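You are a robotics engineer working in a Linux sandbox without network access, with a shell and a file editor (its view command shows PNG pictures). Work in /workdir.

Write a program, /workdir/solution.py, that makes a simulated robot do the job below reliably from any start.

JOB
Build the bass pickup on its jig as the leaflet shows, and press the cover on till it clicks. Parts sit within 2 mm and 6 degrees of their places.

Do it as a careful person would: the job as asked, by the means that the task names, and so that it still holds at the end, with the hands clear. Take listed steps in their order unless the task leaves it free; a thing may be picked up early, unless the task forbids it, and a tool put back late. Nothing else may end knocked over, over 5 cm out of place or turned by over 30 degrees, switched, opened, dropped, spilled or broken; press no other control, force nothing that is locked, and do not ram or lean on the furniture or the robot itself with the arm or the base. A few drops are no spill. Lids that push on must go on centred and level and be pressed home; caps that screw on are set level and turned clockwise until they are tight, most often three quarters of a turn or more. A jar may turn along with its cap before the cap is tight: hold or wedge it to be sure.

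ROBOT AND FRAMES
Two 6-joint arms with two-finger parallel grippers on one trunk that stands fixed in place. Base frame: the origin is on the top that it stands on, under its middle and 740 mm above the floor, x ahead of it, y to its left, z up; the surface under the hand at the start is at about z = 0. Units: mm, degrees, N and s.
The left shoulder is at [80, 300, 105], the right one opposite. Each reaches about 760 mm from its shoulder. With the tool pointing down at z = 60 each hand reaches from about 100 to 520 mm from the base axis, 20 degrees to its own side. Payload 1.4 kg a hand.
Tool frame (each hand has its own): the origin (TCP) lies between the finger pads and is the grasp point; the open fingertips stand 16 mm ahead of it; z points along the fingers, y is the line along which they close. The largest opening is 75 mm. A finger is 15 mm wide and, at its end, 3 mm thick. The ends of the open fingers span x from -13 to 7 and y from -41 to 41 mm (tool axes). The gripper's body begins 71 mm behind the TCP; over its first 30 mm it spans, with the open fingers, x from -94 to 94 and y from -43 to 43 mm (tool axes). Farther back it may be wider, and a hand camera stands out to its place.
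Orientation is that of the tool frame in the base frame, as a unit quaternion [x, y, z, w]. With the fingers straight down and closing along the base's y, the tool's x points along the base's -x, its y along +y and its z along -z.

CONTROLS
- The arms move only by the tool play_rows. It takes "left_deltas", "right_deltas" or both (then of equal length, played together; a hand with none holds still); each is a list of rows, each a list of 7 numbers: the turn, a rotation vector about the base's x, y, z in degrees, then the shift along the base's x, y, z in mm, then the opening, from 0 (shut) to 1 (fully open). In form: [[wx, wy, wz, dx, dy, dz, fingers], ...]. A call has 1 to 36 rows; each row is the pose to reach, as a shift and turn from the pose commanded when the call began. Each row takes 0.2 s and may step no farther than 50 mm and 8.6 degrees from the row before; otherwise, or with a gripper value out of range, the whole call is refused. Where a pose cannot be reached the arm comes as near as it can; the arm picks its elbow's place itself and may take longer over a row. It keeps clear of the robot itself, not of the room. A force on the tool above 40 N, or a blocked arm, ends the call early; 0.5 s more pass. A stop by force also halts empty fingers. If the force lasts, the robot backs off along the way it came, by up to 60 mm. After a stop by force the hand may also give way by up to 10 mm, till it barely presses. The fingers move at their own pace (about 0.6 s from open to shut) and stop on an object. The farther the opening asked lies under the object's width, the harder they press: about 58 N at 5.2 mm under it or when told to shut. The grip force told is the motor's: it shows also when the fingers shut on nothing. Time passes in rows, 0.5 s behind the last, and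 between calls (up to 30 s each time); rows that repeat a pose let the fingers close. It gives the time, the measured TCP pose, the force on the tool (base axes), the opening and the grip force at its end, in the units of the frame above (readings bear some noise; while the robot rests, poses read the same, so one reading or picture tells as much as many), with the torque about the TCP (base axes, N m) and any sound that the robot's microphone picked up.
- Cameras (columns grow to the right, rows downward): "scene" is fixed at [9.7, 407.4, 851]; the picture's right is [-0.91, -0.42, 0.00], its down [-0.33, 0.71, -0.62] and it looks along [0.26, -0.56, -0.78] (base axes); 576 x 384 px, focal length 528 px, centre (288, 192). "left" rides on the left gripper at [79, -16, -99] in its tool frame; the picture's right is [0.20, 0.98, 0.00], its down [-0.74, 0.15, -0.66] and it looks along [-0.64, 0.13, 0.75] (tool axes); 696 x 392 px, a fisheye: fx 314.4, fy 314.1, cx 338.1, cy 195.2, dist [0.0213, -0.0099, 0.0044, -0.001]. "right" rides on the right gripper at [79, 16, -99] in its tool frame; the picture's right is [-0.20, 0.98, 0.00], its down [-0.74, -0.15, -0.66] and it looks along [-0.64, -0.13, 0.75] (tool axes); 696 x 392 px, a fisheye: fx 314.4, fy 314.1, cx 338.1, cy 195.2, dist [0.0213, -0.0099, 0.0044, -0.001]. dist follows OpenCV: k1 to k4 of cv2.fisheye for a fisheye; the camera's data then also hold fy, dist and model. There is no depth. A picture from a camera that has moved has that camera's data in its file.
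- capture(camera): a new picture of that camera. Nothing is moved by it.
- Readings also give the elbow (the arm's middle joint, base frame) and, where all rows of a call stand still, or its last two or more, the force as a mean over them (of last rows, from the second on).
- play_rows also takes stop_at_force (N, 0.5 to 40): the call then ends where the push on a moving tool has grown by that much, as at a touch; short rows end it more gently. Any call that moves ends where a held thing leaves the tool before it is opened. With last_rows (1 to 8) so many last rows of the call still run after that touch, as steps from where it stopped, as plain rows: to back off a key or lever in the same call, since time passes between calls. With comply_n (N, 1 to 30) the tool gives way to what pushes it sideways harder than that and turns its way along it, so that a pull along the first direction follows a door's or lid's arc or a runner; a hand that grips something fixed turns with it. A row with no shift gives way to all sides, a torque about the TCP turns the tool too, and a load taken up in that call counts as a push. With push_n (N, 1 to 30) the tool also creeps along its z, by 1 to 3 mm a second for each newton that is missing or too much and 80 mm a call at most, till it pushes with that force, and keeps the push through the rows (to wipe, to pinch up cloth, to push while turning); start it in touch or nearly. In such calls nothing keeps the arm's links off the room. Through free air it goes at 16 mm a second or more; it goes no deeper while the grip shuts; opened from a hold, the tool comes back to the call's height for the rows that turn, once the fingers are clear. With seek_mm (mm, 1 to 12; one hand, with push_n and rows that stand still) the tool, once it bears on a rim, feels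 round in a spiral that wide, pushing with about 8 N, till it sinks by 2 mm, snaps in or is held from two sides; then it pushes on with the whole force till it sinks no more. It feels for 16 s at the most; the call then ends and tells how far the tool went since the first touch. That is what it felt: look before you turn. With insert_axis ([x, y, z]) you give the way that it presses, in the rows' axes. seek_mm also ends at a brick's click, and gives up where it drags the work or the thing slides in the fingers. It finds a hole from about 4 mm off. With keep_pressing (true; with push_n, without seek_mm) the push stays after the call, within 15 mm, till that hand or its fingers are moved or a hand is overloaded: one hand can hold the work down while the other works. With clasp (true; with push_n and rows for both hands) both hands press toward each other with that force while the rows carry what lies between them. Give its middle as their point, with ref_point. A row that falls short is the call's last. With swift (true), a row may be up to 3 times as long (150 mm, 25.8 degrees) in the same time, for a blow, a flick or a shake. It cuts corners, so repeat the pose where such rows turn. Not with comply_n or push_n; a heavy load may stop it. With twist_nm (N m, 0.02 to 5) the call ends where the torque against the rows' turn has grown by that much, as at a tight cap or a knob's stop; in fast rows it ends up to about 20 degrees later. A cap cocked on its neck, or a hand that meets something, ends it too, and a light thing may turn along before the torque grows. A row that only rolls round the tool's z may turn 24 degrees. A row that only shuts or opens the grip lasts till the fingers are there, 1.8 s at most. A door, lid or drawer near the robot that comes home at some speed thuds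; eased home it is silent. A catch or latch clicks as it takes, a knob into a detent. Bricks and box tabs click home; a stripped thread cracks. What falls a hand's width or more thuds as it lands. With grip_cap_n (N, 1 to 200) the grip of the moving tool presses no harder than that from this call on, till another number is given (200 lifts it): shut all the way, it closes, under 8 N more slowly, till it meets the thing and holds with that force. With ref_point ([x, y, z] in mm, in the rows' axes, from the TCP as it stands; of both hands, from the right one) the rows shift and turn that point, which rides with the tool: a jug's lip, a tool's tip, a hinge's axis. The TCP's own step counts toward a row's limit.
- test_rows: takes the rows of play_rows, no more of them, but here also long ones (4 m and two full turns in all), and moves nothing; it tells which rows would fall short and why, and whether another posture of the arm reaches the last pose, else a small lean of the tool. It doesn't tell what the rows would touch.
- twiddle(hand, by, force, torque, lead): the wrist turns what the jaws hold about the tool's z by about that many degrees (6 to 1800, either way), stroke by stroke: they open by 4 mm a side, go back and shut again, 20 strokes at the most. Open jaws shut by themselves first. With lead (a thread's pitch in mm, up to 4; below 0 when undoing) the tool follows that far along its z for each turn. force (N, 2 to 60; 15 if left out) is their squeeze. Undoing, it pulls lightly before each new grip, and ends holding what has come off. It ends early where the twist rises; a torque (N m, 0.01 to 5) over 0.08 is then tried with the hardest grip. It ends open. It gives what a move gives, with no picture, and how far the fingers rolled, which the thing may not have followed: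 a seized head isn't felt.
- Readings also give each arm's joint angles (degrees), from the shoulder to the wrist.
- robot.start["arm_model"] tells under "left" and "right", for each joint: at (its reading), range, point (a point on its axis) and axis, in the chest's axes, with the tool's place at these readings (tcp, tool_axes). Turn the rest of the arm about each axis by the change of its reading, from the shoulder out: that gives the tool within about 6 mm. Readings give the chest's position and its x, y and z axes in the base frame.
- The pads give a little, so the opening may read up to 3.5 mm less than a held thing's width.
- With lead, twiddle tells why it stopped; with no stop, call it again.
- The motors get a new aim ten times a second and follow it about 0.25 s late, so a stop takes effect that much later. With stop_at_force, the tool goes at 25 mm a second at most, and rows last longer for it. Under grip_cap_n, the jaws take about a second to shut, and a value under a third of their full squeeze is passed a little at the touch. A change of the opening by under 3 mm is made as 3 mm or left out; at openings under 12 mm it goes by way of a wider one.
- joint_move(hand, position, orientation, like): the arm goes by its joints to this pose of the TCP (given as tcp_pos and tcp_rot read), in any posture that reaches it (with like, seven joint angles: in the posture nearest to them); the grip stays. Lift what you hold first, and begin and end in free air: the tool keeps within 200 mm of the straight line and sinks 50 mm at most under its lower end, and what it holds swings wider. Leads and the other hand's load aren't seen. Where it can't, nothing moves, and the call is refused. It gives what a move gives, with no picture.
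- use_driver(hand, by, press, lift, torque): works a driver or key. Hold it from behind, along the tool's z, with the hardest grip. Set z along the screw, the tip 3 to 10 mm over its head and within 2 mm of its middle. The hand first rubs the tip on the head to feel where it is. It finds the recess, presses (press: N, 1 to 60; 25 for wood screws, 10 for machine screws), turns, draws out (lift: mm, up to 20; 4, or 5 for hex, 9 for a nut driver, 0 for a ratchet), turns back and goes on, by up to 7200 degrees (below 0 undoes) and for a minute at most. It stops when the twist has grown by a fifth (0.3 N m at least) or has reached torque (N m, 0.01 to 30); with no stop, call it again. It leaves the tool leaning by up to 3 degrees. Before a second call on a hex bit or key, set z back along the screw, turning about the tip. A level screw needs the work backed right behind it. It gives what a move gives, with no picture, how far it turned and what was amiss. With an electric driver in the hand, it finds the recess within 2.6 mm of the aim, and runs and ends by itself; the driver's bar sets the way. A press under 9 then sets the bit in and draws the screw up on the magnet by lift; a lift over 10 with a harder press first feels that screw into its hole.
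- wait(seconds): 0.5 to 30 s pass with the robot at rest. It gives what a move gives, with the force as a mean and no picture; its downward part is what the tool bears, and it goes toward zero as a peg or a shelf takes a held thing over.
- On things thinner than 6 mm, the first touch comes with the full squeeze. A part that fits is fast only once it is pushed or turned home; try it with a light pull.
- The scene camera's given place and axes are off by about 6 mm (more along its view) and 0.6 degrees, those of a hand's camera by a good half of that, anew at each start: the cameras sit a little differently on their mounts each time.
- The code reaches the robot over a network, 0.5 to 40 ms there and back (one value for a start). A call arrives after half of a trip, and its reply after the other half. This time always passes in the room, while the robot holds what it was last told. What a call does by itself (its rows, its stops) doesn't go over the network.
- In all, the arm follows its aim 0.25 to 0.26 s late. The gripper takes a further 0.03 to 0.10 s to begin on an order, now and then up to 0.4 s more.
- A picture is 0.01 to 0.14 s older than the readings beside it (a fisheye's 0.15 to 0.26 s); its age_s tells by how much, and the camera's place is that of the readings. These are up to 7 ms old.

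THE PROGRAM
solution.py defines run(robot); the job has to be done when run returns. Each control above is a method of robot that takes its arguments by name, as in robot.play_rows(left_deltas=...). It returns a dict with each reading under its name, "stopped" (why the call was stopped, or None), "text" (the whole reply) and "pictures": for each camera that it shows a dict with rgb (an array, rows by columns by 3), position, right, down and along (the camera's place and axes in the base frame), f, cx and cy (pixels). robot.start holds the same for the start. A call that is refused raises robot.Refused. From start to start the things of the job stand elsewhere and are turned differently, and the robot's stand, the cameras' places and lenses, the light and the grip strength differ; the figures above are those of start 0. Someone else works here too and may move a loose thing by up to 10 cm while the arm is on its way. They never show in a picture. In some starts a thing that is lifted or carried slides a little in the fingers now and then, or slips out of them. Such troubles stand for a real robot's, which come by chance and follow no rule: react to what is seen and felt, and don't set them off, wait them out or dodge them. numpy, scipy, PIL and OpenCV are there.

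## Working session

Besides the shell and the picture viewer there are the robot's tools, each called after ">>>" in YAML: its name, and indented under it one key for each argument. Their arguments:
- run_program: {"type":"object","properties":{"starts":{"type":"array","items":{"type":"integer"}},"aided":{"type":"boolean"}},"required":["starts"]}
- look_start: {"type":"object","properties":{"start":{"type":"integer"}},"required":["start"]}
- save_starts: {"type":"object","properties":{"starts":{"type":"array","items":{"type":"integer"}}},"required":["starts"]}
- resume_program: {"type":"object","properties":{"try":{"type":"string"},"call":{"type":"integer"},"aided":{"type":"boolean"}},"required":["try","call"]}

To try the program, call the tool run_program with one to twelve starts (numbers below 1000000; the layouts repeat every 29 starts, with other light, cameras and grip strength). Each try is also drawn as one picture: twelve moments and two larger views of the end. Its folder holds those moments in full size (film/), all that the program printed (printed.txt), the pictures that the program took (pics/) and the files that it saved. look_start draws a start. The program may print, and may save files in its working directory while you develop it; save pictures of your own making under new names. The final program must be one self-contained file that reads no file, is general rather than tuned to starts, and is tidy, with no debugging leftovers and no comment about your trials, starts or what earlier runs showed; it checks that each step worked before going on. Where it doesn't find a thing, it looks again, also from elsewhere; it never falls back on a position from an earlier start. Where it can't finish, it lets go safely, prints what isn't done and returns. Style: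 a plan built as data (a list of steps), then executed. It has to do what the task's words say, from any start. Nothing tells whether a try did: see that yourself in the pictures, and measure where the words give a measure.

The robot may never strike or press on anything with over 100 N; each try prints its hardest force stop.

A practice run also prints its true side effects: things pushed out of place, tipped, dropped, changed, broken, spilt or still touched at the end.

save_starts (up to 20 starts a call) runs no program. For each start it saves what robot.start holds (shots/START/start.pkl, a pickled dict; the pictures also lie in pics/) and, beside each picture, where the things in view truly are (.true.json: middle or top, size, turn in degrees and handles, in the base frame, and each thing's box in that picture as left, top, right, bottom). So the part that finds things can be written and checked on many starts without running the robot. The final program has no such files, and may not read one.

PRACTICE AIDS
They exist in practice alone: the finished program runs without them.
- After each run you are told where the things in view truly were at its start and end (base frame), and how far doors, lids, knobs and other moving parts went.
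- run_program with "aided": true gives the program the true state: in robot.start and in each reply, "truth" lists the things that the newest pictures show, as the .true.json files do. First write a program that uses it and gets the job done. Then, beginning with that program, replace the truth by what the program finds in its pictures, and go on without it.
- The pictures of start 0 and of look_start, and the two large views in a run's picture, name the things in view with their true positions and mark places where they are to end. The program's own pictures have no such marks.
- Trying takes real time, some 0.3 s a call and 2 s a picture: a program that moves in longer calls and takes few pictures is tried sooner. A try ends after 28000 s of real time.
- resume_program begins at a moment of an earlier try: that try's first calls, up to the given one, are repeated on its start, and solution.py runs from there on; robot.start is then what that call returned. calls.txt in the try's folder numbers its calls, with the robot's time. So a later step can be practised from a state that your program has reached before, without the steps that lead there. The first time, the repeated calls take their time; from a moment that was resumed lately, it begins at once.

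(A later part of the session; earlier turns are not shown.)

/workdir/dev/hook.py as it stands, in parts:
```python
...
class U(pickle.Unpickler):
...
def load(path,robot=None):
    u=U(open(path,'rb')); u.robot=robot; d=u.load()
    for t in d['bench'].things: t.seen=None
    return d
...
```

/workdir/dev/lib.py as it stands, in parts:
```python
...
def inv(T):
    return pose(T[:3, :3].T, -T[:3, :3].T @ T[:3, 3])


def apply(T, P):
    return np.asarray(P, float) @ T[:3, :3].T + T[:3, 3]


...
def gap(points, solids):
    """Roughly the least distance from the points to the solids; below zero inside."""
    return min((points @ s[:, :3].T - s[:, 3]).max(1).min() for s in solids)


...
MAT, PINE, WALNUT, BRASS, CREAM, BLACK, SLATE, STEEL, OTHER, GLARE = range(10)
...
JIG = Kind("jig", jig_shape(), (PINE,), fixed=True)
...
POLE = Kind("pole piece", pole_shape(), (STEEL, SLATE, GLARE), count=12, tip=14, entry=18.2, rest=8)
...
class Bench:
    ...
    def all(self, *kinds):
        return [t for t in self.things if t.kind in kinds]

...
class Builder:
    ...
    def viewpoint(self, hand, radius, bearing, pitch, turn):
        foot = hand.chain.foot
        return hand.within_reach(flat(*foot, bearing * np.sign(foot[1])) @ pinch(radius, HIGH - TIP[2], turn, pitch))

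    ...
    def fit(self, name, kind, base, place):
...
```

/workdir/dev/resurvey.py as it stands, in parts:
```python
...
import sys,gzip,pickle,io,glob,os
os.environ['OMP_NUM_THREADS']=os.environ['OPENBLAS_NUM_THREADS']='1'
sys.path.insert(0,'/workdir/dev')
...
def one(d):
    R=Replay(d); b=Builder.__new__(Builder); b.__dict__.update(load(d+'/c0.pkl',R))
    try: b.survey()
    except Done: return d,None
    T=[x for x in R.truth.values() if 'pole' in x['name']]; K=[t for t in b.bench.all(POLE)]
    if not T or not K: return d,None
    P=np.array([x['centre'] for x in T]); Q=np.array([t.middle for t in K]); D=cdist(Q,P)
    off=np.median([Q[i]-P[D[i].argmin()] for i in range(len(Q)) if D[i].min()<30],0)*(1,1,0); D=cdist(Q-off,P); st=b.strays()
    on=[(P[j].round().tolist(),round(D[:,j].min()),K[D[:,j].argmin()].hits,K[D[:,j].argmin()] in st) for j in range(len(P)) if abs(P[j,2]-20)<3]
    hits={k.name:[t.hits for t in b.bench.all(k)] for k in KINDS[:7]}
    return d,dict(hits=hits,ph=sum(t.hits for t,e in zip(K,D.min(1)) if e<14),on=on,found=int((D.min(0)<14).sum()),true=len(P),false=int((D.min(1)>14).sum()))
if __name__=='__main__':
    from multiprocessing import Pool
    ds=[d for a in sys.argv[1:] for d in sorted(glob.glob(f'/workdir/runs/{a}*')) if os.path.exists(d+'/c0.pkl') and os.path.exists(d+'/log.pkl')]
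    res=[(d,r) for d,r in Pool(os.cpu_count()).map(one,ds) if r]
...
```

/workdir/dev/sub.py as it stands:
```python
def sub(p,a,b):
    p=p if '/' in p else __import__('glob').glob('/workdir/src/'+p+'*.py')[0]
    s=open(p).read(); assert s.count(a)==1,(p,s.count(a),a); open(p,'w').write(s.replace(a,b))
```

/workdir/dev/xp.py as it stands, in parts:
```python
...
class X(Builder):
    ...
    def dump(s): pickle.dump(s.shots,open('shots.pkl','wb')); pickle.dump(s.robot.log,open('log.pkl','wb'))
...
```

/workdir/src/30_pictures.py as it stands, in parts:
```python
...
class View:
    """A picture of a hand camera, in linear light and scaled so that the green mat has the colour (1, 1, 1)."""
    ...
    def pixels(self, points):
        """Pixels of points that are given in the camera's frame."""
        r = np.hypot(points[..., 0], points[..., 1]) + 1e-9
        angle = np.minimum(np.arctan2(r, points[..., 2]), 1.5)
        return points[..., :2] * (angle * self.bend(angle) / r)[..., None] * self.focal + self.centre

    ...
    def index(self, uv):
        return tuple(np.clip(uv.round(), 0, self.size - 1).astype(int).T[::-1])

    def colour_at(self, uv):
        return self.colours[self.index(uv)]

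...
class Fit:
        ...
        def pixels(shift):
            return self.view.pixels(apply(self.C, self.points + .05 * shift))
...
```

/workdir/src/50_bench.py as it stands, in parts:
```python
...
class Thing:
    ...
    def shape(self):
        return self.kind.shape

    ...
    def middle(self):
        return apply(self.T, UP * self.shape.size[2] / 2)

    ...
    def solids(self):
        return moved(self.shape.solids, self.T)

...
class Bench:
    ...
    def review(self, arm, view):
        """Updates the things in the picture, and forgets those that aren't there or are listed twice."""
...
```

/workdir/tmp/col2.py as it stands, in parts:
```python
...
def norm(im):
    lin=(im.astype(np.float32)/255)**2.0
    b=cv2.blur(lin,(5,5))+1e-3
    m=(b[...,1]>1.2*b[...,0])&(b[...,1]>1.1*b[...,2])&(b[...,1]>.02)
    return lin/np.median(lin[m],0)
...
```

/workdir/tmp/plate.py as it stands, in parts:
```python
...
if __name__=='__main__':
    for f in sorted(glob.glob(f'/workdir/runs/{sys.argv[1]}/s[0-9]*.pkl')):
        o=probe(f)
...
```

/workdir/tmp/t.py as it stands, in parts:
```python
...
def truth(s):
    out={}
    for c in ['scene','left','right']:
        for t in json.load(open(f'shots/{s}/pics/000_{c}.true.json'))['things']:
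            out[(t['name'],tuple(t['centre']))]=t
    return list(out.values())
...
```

View /workdir/tmp/b.png

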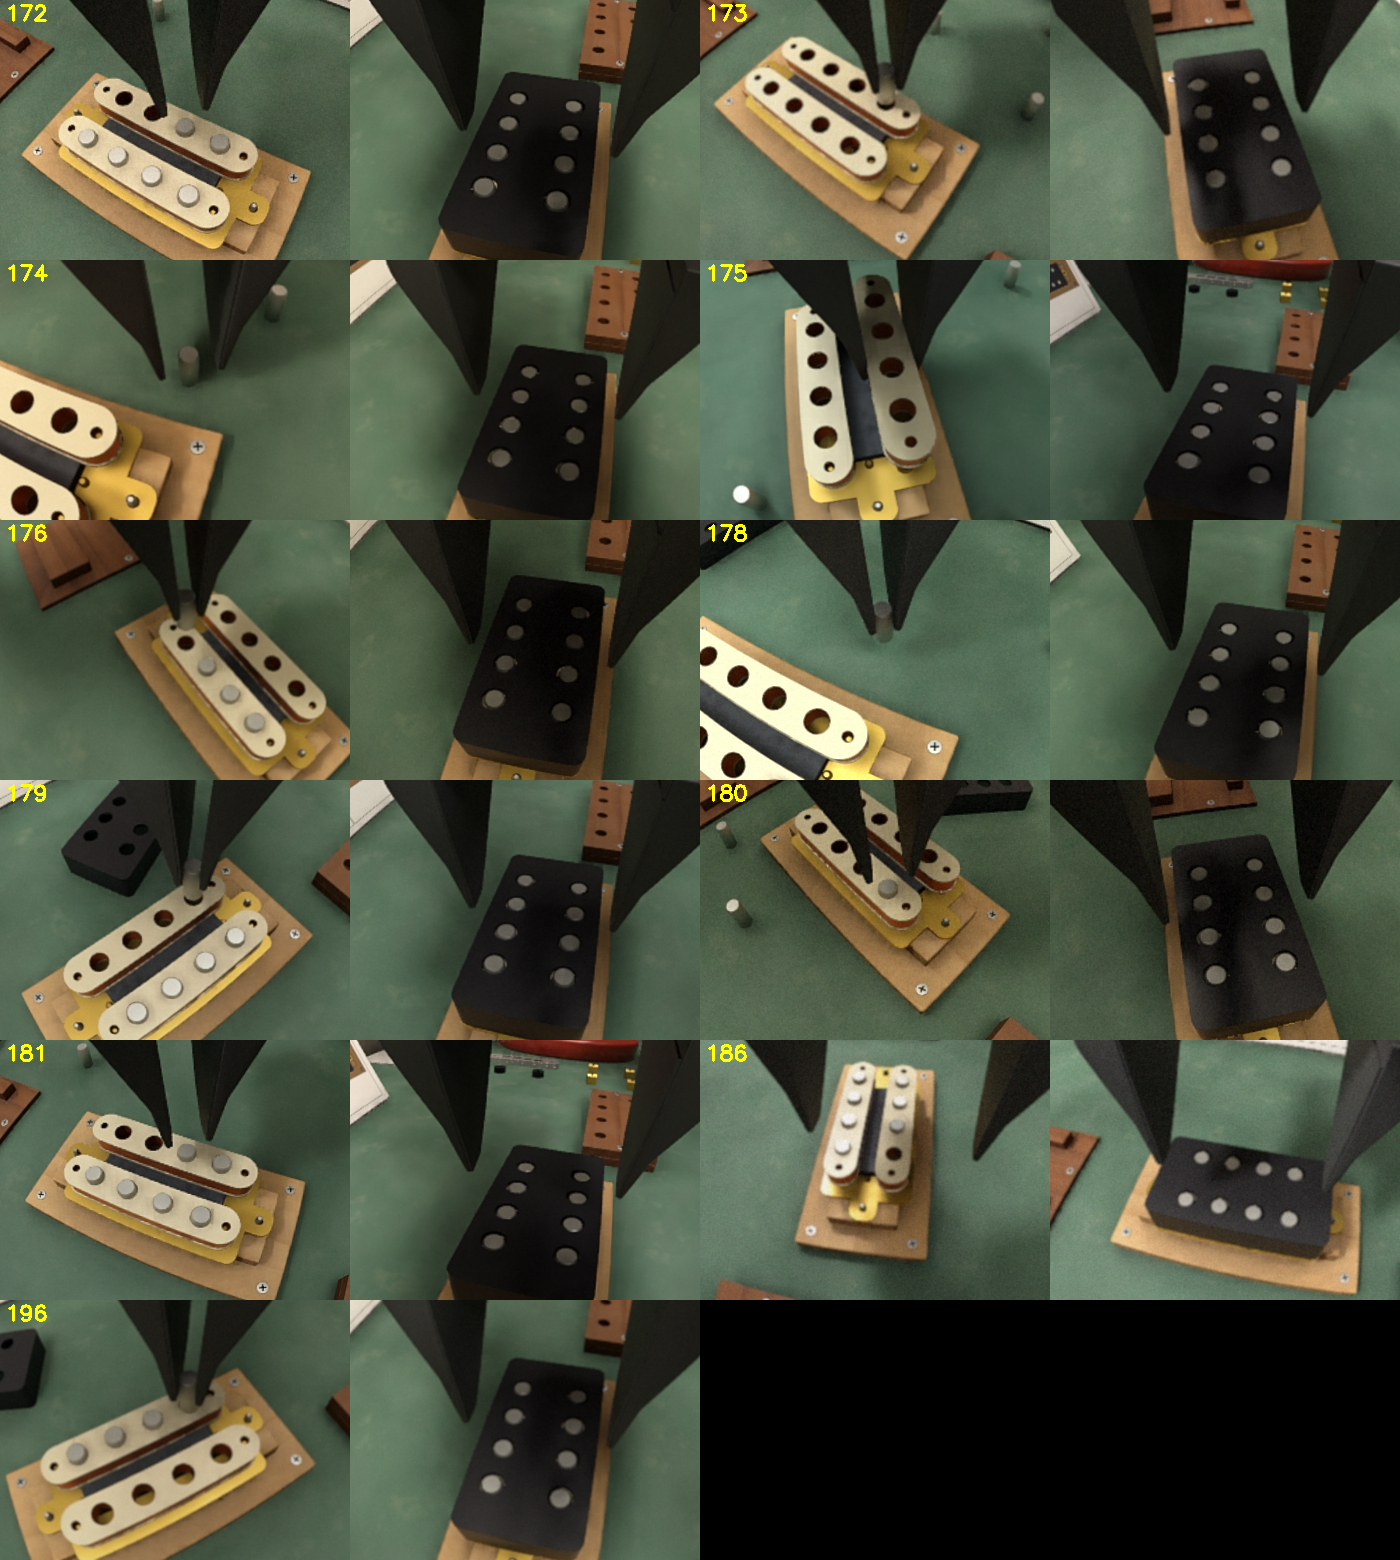

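```bash
cd /workdir; python3 - <<'E'
import sys; sys.path.insert(0,'dev')
from sub import sub
sub('dev/resurvey.py','''    except Done: return d,None
''','''    except Done: print('ran out',d); return d,None
    except Mishap: print('diverged',d,R.n,[(t.middle.round(1),t.hits) for t in b.bench.all(JIG)],[x['centre'] for x in R.truth.values() if 'jig' in x['name']],[b.viewpoint(b.hands[1],*v)[1,3].round(1) for v in VIEWS]); return d,None
''')
E
time python3 dev/resurvey.py 032 033 034 035 038 039
```

```text
032_start136 ([266.0, 321.0, 20.0], 1, 3, True)
033_start123 ([302.0, -161.0, 20.0], 0, 3, True)
033_start136 ([266.0, 321.0, 20.0], 1, 3, True)
38 surveys; on the jig 25 missed 0 ; all ('true', 304) ('found', 286) ('false', 15) ('ph', 1482)
jig hits 399 weak []
stand hits 332 weak [('034_143', [])]
rack hits 286 weak []
base plate hits 277 weak []
cover hits 318 weak []
coil hits 495 weak [('032_113', [8]), ('032_117', [9]), ('033_117', [9]), ('033_125', [9]), ('034_141', [5]), ('034_142', [8]), ('034_146', [8])]
bar hits 291 weak []
real	3m56.622s
user	7m15.735s
sys	0m1.491s
```

>>> run_program:
  starts: [177]
  aided: true

```text
start 177: the program ran to its end; ended at 786 s after 639 calls; force stops 0; side effects: none; picture: runs/041_start177/film.png
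truly, at the start (base frame, mm): brass base plate middle [215.0, 24.0, 9.0], turned 99.0 degrees; alnico bar middle [358.0, 235.0, 18.0], turned -90.0 degrees; wound coil middle [164.0, -171.0, 6.0], turned 55.0 degrees; wound coil middle [382.0, -147.0, 6.0], turned 113.0 degrees; pole piece middle [428.0, -49.0, 11.0], turned -61.0 degrees; pole piece middle [469.0, -196.0, 11.0], turned -49.0 degrees; pole piece middle [230.0, 141.0, 11.0], turned 121.0 degrees; pole piece middle [360.0, 155.0, 11.0], turned 42.0 degrees; pole piece middle [514.0, -95.0, 11.0], turned 54.0 degrees; pole piece middle [401.0, 22.0, 11.0], turned -26.0 degrees; pole piece middle [107.0, -17.0, 11.0], turned 74.0 degrees; pole piece middle [440.0, -109.0, 11.0], turned -63.0 degrees; pickup cover middle [459.0, 111.0, 11.0], turned 70.0 degrees; knurled post nut middle [398.0, -285.0, 5.0], turned 90.0 degrees; knurled post nut middle [458.0, -285.0, 5.0], turned 90.0 degrees; bridge bar middle [438.0, -345.0, 5.0], turned -90.0 degrees
truly, at the end (base frame, mm): brass base plate middle [328.0, 50.0, 29.0], turned 90.0 degrees; wound coil middle [343.0, 50.0, 35.0], turned 90.0 degrees; wound coil middle [313.0, 50.0, 35.0], turned 90.0 degrees; pole piece middle [313.0, 79.0, 34.0], turned -36.0 degrees; pole piece middle [344.0, 79.0, 34.0], turned -16.0 degrees; pole piece middle [313.0, 60.0, 34.0], turned 135.0 degrees; pole piece middle [313.0, 41.0, 34.0], turned 18.0 degrees; pole piece middle [343.0, 41.0, 34.0], turned 32.0 degrees; pole piece middle [313.0, 22.0, 34.0], turned -77.0 degrees; pole piece middle [343.0, 60.0, 34.0], turned 140.0 degrees; pole piece middle [343.0, 22.0, 34.0], turned -78.0 degrees; pickup cover middle [328.0, 50.0, 33.0], turned 90.0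 degrees; brass saddle middle [258.0, -345.0, 8.0], turned -84.0 degrees; brass saddle middle [318.0, -345.0, 8.0], turned -94.0 degrees; brass saddle middle [258.0, -285.0, 8.0], turned -99.0 degrees; brass saddle middle [318.0, -285.0, 8.0], turned -79.0 degrees
639 The pickup is built and its cover has clicked.
```

```bash
cd /workdir; python3 dev/rep.py 041 | head -30; sed -i "s/print('ran out',d)/print('ran out',d,R.n,flush=True)/; s/for v in VIEWS\]); return d,None/for v in VIEWS],flush=True); return d,None/" dev/resurvey.py; grep -n flush dev/resurvey.py | cut -c1-120; time python3 dev/resurvey.py 032 033 034 035 038 039 2>&1 | cut -c1-420
```

```text
041_start177  [38] poR405t90 <54 fingers have missed pole piece.> poL397 <62 pole piece isn't where it was.> [65] baL320+ baL314+ coR364+ coL483+ [219] poL446+ poL342+ poL238+ poR453+ poR433+ poR506+ poR290+ poR430+ [571] coL450+ snap@13.5 DONE 639c 869s
24:    except Done: print('ran out',d,R.n,flush=True); return d,None
25:    except Mishap: print('diverged',d,R.n,[(t.middle.round(1),t.hits) for t in b.bench.all(JIG)],[x['centre'] for x i
diverged /workdir/runs/033_start129 26 [(array([337.9, 165.5,   9.5]), 6)] [] [np.float64(-270.1), np.float64(-178.2), np.float64(-131.5), np.float64(18.8), np.float64(-47.2), np.float64(-160.5), np.float64(-300.0), np.float64(-439.5), np.float64(-552.8), np.float64(-461.8), np.float64(-386.1)]
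diverged /workdir/runs/035_start150 38 [(array([322.8,  44.9,   9.6]), 12)] [] [np.float64(-270.1), np.float64(-178.2), np.float64(-131.5), np.float64(18.8), np.float64(-47.2), np.float64(-160.5), np.float64(-300.0), np.float64(-439.5), np.float64(-552.8), np.float64(-461.8), np.float64(-386.1)]
032_start136 ([266.0, 321.0, 20.0], 1, 3, True)
033_start123 ([302.0, -161.0, 20.0], 0, 3, True)
033_start136 ([266.0, 321.0, 20.0], 1, 3, True)
38 surveys; on the jig 25 missed 0 ; all ('true', 304) ('found', 286) ('false', 15) ('ph', 1482)
jig hits 399 weak []
stand hits 332 weak [('034_143', [])]
rack hits 286 weak []
base plate hits 277 weak []
cover hits 318 weak []
coil hits 495 weak [('032_113', [8]), ('032_117', [9]), ('033_117', [9]), ('033_125', [9]), ('034_141', [5]), ('034_142', [8]), ('034_146', [8])]
bar hits 291 weak []
real	4m0.323s
user	7m32.921s
sys	0m1.676s
```

```bash
cd /workdir; sed -n 1,75p runs/041_start177/dev.txt | cut -c1-230
```

```text
0 STEP 0 survey () t0.0
1   look l 0.7s co98 ba100 po95 po98 +cove@471,114,11 +bar@367,236,18 +pole@371,155,11 +pole@414,23,11
3   look l 0.6s ba84 ji97 st99 ba96 po93 +jig@337,52,10 +stan@318,238,2 +base@224,25,0 +pole@238,143,11
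5   look l 0.3s ba87 ji97 st100 po90 co100 po91 +coil@176,-171,6 +pole@117,-17,11
7   look l 2.5s co95 ba84 ji96 st99 po98 po93
9   look l 1.1s co98 ji98 ba92 co100 po84 po72 +pole@287,123,14
11   look l 0.8s co100 ba81 po96 ji94 st95 ba94 co100 co100 po96 +coil@392,-147,6 +pole@437,-49,11 -pole@287,123,14
13   look l 0.7s co99 ba82 po96 po96 ji95 st100 co100 po100 ra100 +rack@293,-139,8
15   look l 0.3s co98 ba100 po91 po100 ji94 st100
17   look l 0.2s 
19   look l 0.4s 
21   look l 0.2s co98 ba81 po100 st100
23   look r 0.9s co100 po95 po100 po93 po100 +pole@449,-108,11 +pole@479,-195,11 +pole@523,-95,11
25   look r 0.3s ji98 ba92 co100 ra100
27   look r 0.3s ji97 co100 po100 ra100
29   look r 0.9s ba93 co100 po96 co100 ra100
31   look r 0.8s co95 ji96 st100 ba93 po100 po88 co100 ra100 po76 +pole@357,-24,12t90
33   look r 0.4s co99 po98 ji96 st100 ba96 po98 co100 ra100 po100 po96 po62
35   look r 0.5s co92 ba83 po98 ji97 st94 ba97 co100 ra100 po94 po90 po98 po100?
37   look r 0.5s co100 po96 po98 po98 po100
38 jig 337,51,9.6 y90 t0 h12; stand 320,237,2.4 y-0 t0 h10; rack 292,-139,7.9 y90 t0 h7; base  224,25,1.1 y99 t0 h8; cover 469,112,10.8 y70 t0 h10; coil 173,-170,6.0 y54 t0 h6; coil 391,-147,6.0 y113 t0 h8; bar 368,236,18.2 y90 t0
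38 STEP 1 clear_jig () t63.2
40 TAKE pole piece [357. -24.  12.] t90 right r405 grip [-13.   5.  11.] [ 59. -84. -84.] 35.1
42   look r 0.5s ba87 po88 po100 ji98 st90 ba86 po100 po98 po93 po89 po60
52   look r 0.7s ba89 po91 ji95 ba94 po100 po100 ra100 po100 po84 po57 po81 +pole@348,27,34
54 PRINT Trying again: the fingers have missed the pole piece.
54 RECOVER t87.6
57   look r 0.8s co100 ba68 po100 ji96 st97 ba85 po98 co100 ra100 po98 po98 po93
60 TAKE pole piece [348.  27.  34.] t0 left r397 grip [ 0.  0. 30.] [  0.   0. -42.] 22.5
62   look l 1.0s co99 po96 po98 ji95 co100 co100 po89 ra100 po98 -pole@348,27,34
62 PRINT Trying again: the pole piece isn't where it was.
62 RECOVER t103.7
65   look l 0.4s co98 po98 ji94 st96 ba93 po96 po91 po96 po96
65 STEP 2 fit ('base plate',) t108.4
67 TAKE base plate [224.  25.   1.] t0 left r320 grip [ 0.  0. 16.] [  0.   0. 180.] 68.5
69   look l 1.0s co98 po94 po98 ji99 ba89 po96 po89 ra100 po85 +pole@356,124,13
77   look l 1.1s po98 ji98 ba81 po96 po91 po57
81   look l 0.6s co99 po100 ji99 *ba75 po92 po94 po34!
81   held w 54.6 [ 0.9  0.1  0.5  0.2  0.1 -0.4]
82 PUT base plate on jig
84   look l 1.2s co99 po93 ji94 *ba70 co100 po98 co100 ra100
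87   lower [0 0] 1.4,-0.3,13.3/-0 1.2,-0.5,11.6/1 F -0.2
88   look l 1.4s co100 po100 ji99 *ba71 co100 po96 -pole@355,124,14
99   lower [0 0] 0.2,-0.5,10.2/0 1.3,-0.2,8.4/-0 1.2,-0.3,8.5/0 0.1,0.2,7.3/-1 -0.6,-0.5,7.3/1 -0.1,0.2,6.6/1 -0.1,0.1,5.2/1 -0.2,-0.6,1.9/1 -0.2,-0.5,0.2/3 -0.3,-0.4,-0.1/6 -0.6,-0.1,-0.4/9 F 7.4
103   look l 1.7s co100 po97 ji85 ba85 po96 ra100 po71 po71 +pole@304,112,19 +pole@349,113,30
103   SEATED True 0.85 [ 0.1 -0.3  0.1 -0.4  0.2  0. ] [([328.0, 50.0, 29.0], 90.0, 0)]
103 STEP 3 fit ('bar',) t151.9
105 TAKE bar [368. 236.  18.] t0 left r314 grip [ 0.  0. 18.] [  0.   0. 180.] 31.7
107   look l 0.6s ba96 po94 ji96 st89 ba97 po96 po73
117   look l 0.4s ba95 po98 st87 po86
120   look l 0.5s *ba87 po95 st92 po94 po15?
120   held w 18.3 [-0.4 -0.1  1.6  0.   0.5  0.1]
121 PUT bar on base plate
123   look l 1.6s co100 *ba100 po92 ji92 ba90 co100 po98 po87 po75 po71 +pole@364,126,12t90 -pole@304,112,19
126   lower [0 0] -0.6,0.0,9.8/-0 -1.4,-0.6,8.6/1 F 0.0
127   look l 1.3s co100 *ba97 po94 ji96 ba92 co100 po95 po84 po63 po58
136   lower [0 0] -0.8,-0.2,4.8/-0 -0.5,-0.5,4.9/-0 -0.4,-0.4,4.7/0 -0.3,-0.3,3.8/1 0.4,-0.1,2.5/1 0.1,-0.0,1.1/1 0.1,0.2,-0.1/3 0.0,0.1,-0.3/7 0.1,0.1,-0.5/10 F 6.3
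138   lower [0 0] 0.5,-0.3,-0.5/13 F 7.6
142   look l 1.1s co100 ba86 po96 ji95 ba84 co100 po96 po91 po52! po67
142   SEATED True 0.86 [-0.4 -0.6 -1.  -1.2  0.6 -0.5] [([328.0, 51.0, 26.0], -91.0, 0)]
142 STEP 4 fit ('first coil',) t198.0
145 TAKE coil [ 390. -146.    6.] t0 right r364 grip [ 0.  0. 18.] [0. 0. 0.] 32.0
148   look r 0.7s ba96 ji97 ba94 co100 co100 ra100 po94 po92 po98
160   look r 0.4s co100 co95 ra100 po100 po100 po98
163   look r 0.7s co100 *co95 po100 ra99 po96 po91 po98
163   held w 18.6 [-0.6  0.6 -1.  -0.2 -0.   0.2]
164 PUT coil on base plate
166   look r 0.4s co100 po96 ji94 st100 ba97 po98 *co90 po96
168   lower [0 0] -2.6,1.0,12.4/-2 F -3.1
169   look r 0.5s co99 ba93 po94 ji93 st93 ba98 po98 *co89 po96
176   lower [0 0] 2.1,0.8,12.5/-0 0.6,1.5,7.1/-4 0.5,1.4,3.4/-4 0.9,1.0,1.6/-2 0.6,1.1,-0.2/-1 0.4,0.8,-0.1/3 0.2,0.7,-0.3/6 F 3.1
180   look r 0.4s co99 ba96 po96 ji94 st97 ba97 po98 co95 po92 po4?
180   SEATED True 0.95 [ 0.1 -0.1  0.  -0.4 -0.   0.2] [([313.0, 50.0, 35.0], 90.0, 0)]
180 STEP 5 fit ('second coil',) t249.6
183 TAKE coil [ 172. -170.    6.] t0 left r483 grip [ 3. -0. 19.] [ 16.  -0. 179.] 32.0
```

```bash
cd /workdir; cat dev/sh.py; python3 dev/sh.py 041_177 2 0.5 - 31 42 52 69 103 123
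```

```text
import gzip,pickle,sys,cv2,glob,numpy as np
# sh.py run[_start] cols scale box|- n n n   (drawn views v###.png, box in units of the 696x392 picture)
run=sys.argv[1].split('_'); d=glob.glob(f'/workdir/runs/{int(run[0]):03d}_start{run[1] if len(run)>1 else "*"}')[0]
cols,sc=int(sys.argv[2]),float(sys.argv[3]); box=None if sys.argv[4]=='-' else list(map(int,sys.argv[4].split(',')))
ims=[]
for n in sys.argv[5:]:
    if n[0]=='r': im=np.ascontiguousarray(pickle.load(gzip.open(f'{d}/s{int(n[1:]):03d}.pkl'))['pic']['rgb'][...,::-1]).astype(np.uint8); im=cv2.resize(im[::-1,::-1] if im.shape[1]==696 else im,(1392,784),interpolation=cv2.INTER_CUBIC)
    else: im=cv2.imread(f'{d}/v{int(n):03d}.jpg')
    if box: x,y,w,h=[2*b for b in box]; im=im[y:y+h,x:x+w]
    im=cv2.resize(im,None,fx=sc/2,fy=sc/2,interpolation=cv2.INTER_AREA if sc<2 else cv2.INTER_CUBIC); cv2.putText(im,n,(im.shape[1]-45,15),0,.5,(0,255,255),1); ims.append(im)
while len(ims)%cols: ims.append(ims[0]*0)
cv2.imwrite('/workdir/tmp/a.png',np.vstack([np.hstack(ims[i:i+cols]) for i in range(0,len(ims),cols)]))
```

View /workdir/tmp/a.png

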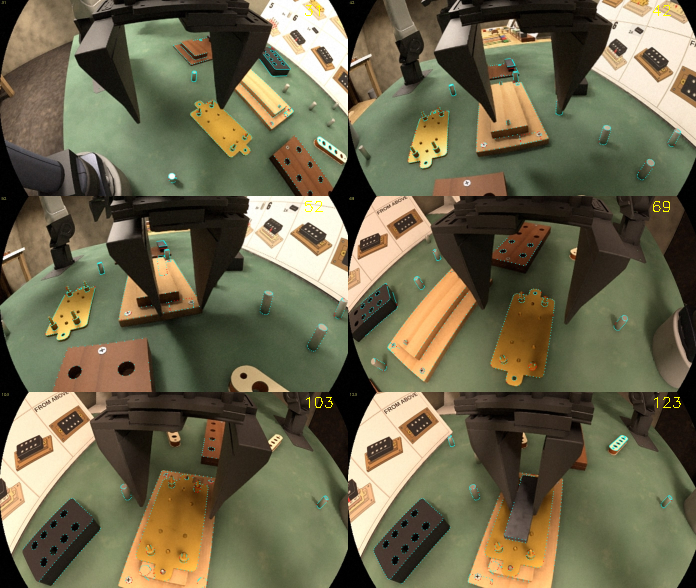

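```bash
cd /workdir; python3 dev/sh.py 041_177 2 1 - 31 42 52 123; cp tmp/a.png tmp/b.png; cat > tmp/cls2.py <<'E'
import sys,glob,cv2,gzip,pickle,numpy as np
sys.path.insert(0,'/workdir/dev'); import lib
pal=np.array([(0,110,0),(230,190,120),(110,60,20),(255,220,0),(255,255,200),(0,0,0),(70,80,140),(190,190,200),(255,0,255),(0,255,255)],np.uint8)
cells=[]
r,s=sys.argv[1].split('_')
for n in sys.argv[2:]:
    d=pickle.load(gzip.open(f'/workdir/runs/{int(r):03d}_start{s}/s{int(n):03d}.pkl'))['pic']
    cells.append(pal[lib.View(d).colours][::-1,::-1])
cv2.imwrite('/workdir/tmp/a.png',np.vstack([np.hstack(cells[i:i+2]) for i in range(0,len(cells),2)])[...,::-1])
E
python3 tmp/cls2.py 041_177 31 42 52 123; python3 -c "
import cv2,numpy as np
cv2.imwrite('/workdir/tmp/a.png',np.vstack([cv2.imread('/workdir/tmp/b.png'),cv2.imread('/workdir/tmp/a.png')]))"
```

```text
(no output)
```

View /workdir/tmp/a.png

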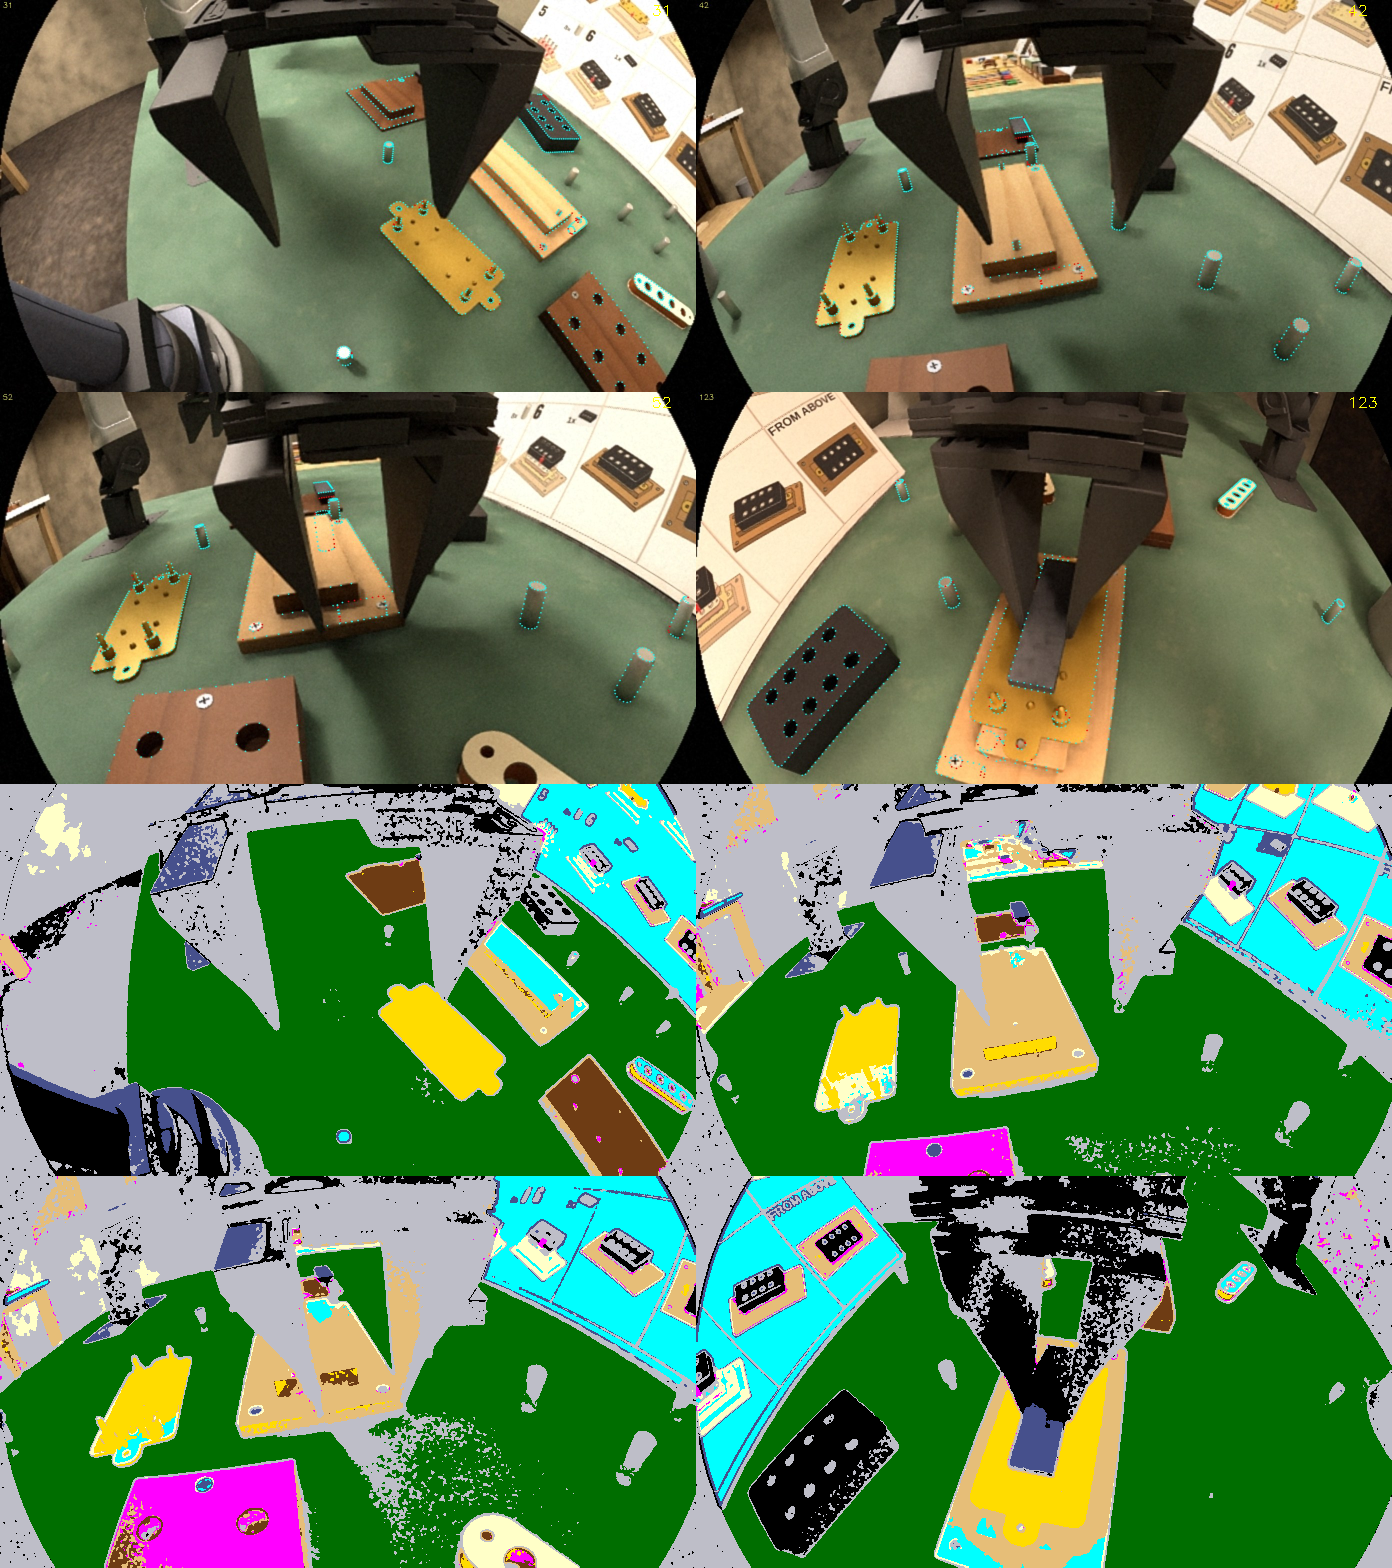

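```bash
cd /workdir; cat > tmp/polecol.py <<'E'
import sys,gzip,pickle,io,glob,os
os.environ['OMP_NUM_THREADS']=os.environ['OPENBLAS_NUM_THREADS']='1'
sys.path.insert(0,'/workdir/dev')
from hook import *
cv2.setNumThreads(1)
def one(d):
    out=[]
    for p in sorted(glob.glob(d+'/s[0-9]*.pkl'))[:60]:
        s=pickle.load(gzip.open(p))
        if not s['truth']: continue
        u=U(io.BytesIO(s['state'])); u.robot=None; st=u.load(); B=st['bench']; h=[h for h in st['hands'] if h.side==s['side']][0]
        if not B.all(POLE) or not B.all(JIG): continue
        v=View(s['pic']); h.mounts.append(inv(h.read)@v.given)
        for t in B.things: t.seen=None
        B.review(h,v)
        tj=[x['centre'] for x in s['truth'] if 'jig' in x['name']]
        P=np.array([x['centre'] for x in s['truth'] if 'pole' in x['name']]).reshape(-1,3)
        for t in B.all(POLE):
            if not(t.seen and t.loose and t.fit.view is v): continue
            real=len(P)>0 and np.linalg.norm(P-t.middle,axis=1).min()<19
            on=gap(t.points*(1,1,0),B.all(JIG)[0].solids[:1])<1
            sk=t.shape.skin; uv=v.pixels(apply(t.fit.C,sk)); l=np.log(v.light[v.index(uv)].mean(0)+.02)
            out.append((bool(real),bool(on),t.lying,t.fit.share,v.colour_at(uv).tolist(),l[0]-l[1],l[2]-l[1],t.hits,p[14:]))
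    return out
if __name__=='__main__':
    from multiprocessing import Pool
    ds=[d for a in sys.argv[1:] for d in sorted(glob.glob(f'/workdir/runs/{a}*')) if os.path.exists(d+'/dev.txt')]
    R=sum(Pool(2).map(one,ds,1),[]); pickle.dump(R,open('tmp/polecol.pkl','wb')); print(len(R))
E
time python3 tmp/polecol.py 033 034 035 038 041; cat > tmp/polecol2.py <<'E'
import pickle,numpy as np,collections
R=pickle.load(open('/workdir/tmp/polecol.pkl','rb')); N='MAT PINE WALNUT BRASS CREAM BLACK SLATE STEEL OTHER GLARE'.split()
for real in (True,False):
  for on in (False,True):
    for ly in (False,True):
        S=[r for r in R if r[:3]==(real,on,ly)]
        if not S: continue
        c=collections.Counter(N[k] for r in S for k in r[4])
        print('real' if real else 'false','on jig' if on else 'off','lying' if ly else 'up',len(S),dict(c.most_common()),'share',np.percentile([r[3] for r in S],[5,50]).round(2),'blue',np.percentile([r[6] for r in S],[0,1,10,50,90]).round(2),'glare blue',np.percentile([r[6] for r in S if r[4].count(9)>2] or [9],[0,5,50,95]).round(2))
E
python3 tmp/polecol2.py
```

```text
4368
real off up 3852 {'STEEL': 13752, 'GLARE': 1237, 'SLATE': 337, 'CREAM': 40, 'BLACK': 40, 'OTHER': 2} share [0.84 0.96] blue [-0.12  0.13  0.2   0.26  0.35] glare blue [0.27 0.31 0.41 0.57]
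real off lying 11 {'STEEL': 39, 'PINE': 3, 'BRASS': 1, 'GLARE': 1} share [0.59 0.87] blue [-0.14 -0.13 -0.05  0.32  0.37] glare blue [9. 9. 9. 9.]
real on jig up 145 {'STEEL': 532, 'GLARE': 22, 'CREAM': 21, 'BLACK': 4, 'SLATE': 1} share [0.88 0.96] blue [0.04 0.06 0.16 0.23 0.3 ] glare blue [0.25 0.28 0.42 0.42]
real on jig lying 6 {'PINE': 18, 'STEEL': 6} share [0.72 0.83] blue [-0.37 -0.37 -0.36 -0.31 -0.09] glare blue [9. 9. 9. 9.]
false off up 310 {'STEEL': 1119, 'GLARE': 80, 'BRASS': 13, 'CREAM': 12, 'BLACK': 7, 'WALNUT': 4, 'OTHER': 3, 'PINE': 2} share [0.82 0.96] blue [-1.33 -0.7   0.19  0.24  0.33] glare blue [-0.7   0.23  0.42  0.55]
false off lying 13 {'WALNUT': 30, 'STEEL': 16, 'MAT': 3, 'BRASS': 1, 'PINE': 1, 'OTHER': 1} share [0.46 0.51] blue [-0.51 -0.49 -0.36 -0.28  0.14] glare blue [9. 9. 9. 9.]
false on jig up 15 {'STEEL': 37, 'PINE': 8, 'GLARE': 7, 'BRASS': 4, 'CREAM': 3, 'SLATE': 1} share [0.61 0.95] blue [-1.46 -1.3  -0.31  0.2   0.26] glare blue [-0.29 -0.29 -0.29 -0.29]
false on jig lying 16 {'PINE': 52, 'GLARE': 12} share [0.5  0.61] blue [-0.56 -0.53 -0.35 -0.3  -0.28] glare blue [-0.56 -0.56 -0.56 -0.56]
real	3m22.531s
user	6m14.325s
sys	0m3.702s
```

```bash
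cd /workdir; python3 - <<'E'
import pickle,numpy as np,gzip
R=pickle.load(open('/workdir/tmp/polecol.pkl','rb'))
for r in R:
    if r[0] and (r[2] or r[6]<0):
        s=pickle.load(gzip.open('/workdir/runs/'+r[-1]))
        print(r[:3],round(r[3],2),r[4],round(float(r[6]),2),r[7:],[(x['centre'],x['tilt']) for x in s['truth'] if 'pole' in x['name'] and (x['tilt']>20 or x['centre'][2]!=11)])
E
```

```text
(True, False, False) 0.72 [5, 5, 7, 7] -0.01 (33, '033_start122/s267.pkl') []
(True, False, False) 1.0 [7, 7, 7, 7] -0.12 (6, '033_start123/s053.pkl') [([302.0, -161.0, 20.0], 0)]
(True, False, True) 0.88 [7, 7, 7, 7] 0.3 (2, '033_start127/s009.pkl') [([310.0, 107.0, 5.0], 90)]
(True, False, True) 0.6 [7, 7, 7, 7] 0.31 (3, '033_start127/s011.pkl') [([310.0, 107.0, 5.0], 90)]
(True, False, True) 0.77 [7, 7, 7, 7] 0.37 (4, '033_start127/s013.pkl') [([310.0, 107.0, 5.0], 90)]
(True, False, True) 1.0 [7, 7, 3, 1] -0.05 (5, '033_start127/s061.pkl') [([310.0, 107.0, 5.0], 90)]
(True, False, True) 0.87 [7, 7, 1, 1] -0.14 (6, '033_start127/s076.pkl') [([310.0, 107.0, 5.0], 90)]
(True, False, True) 0.66 [7, 9, 7, 7] 0.36 (7, '033_start127/s157.pkl') [([310.0, 107.0, 5.0], 90)]
(True, True, True) 0.8 [7, 7, 1, 7] 0.04 (8, '033_start127/s167.pkl') [([310.0, 107.0, 5.0], 90)]
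(True, True, True) 0.71 [7, 7, 1, 1] -0.21 (9, '033_start127/s170.pkl') [([310.0, 107.0, 5.0], 90)]
(True, True, True) 0.87 [1, 1, 1, 1] -0.33 (10, '033_start127/s252.pkl') [([343.0, 174.0, 69.0], 0), ([310.0, 107.0, 5.0], 90)]
(True, True, True) 0.85 [1, 1, 1, 1] -0.34 (11, '033_start127/s257.pkl') [([343.0, 172.0, 56.0], 1), ([310.0, 107.0, 5.0], 90)]
(True, True, True) 0.87 [1, 7, 1, 1] -0.29 (12, '033_start127/s271.pkl') [([344.0, 172.0, 34.0], 0), ([310.0, 107.0, 5.0], 90)]
(True, True, True) 0.75 [1, 1, 1, 1] -0.37 (13, '033_start127/s291.pkl') [([344.0, 172.0, 34.0], 0), ([310.0, 107.0, 5.0], 90), ([343.0, 191.0, 70.0], 1)]
(True, False, True) 0.93 [7, 7, 7, 7] 0.32 (14, '033_start127/s296.pkl') [([344.0, 172.0, 34.0], 0), ([310.0, 107.0, 5.0], 90), ([343.0, 191.0, 57.0], 1)]
(True, False, True) 0.93 [7, 7, 7, 7] 0.35 (15, '033_start127/s311.pkl') [([343.0, 172.0, 34.0], 0), ([310.0, 107.0, 5.0], 90), ([343.0, 191.0, 34.0], 0)]
(True, False, False) 0.92 [7, 7, 7, 7] -0.01 (18, '034_start146/s169.pkl') []
(True, False, False) 0.83 [7, 7, 7, 7] -0.02 (10, '034_start146/s169.pkl') []
(True, False, True) 0.89 [7, 7, 7, 7] 0.29 (2, '035_start148/s272.pkl') [([242.0, 72.0, 5.0], 90), ([313.0, 22.0, 34.0], 0)]
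(True, False, True) 0.57 [7, 7, 7, 7] 0.34 (3, '035_start148/s279.pkl') [([242.0, 72.0, 5.0], 90), ([313.0, 22.0, 34.0], 0)]
(True, False, True) 0.62 [7, 7, 7, 7] 0.37 (4, '035_start148/s280.pkl') [([242.0, 72.0, 5.0], 90), ([313.0, 22.0, 34.0], 0)]
(True, False, False) 0.81 [7, 7, 7, 8] -0.07 (31, '035_start151/s255.pkl') []
(True, False, False) 1.0 [7, 7, 7, 7] -0.08 (6, '041_start177/s042.pkl') []
```

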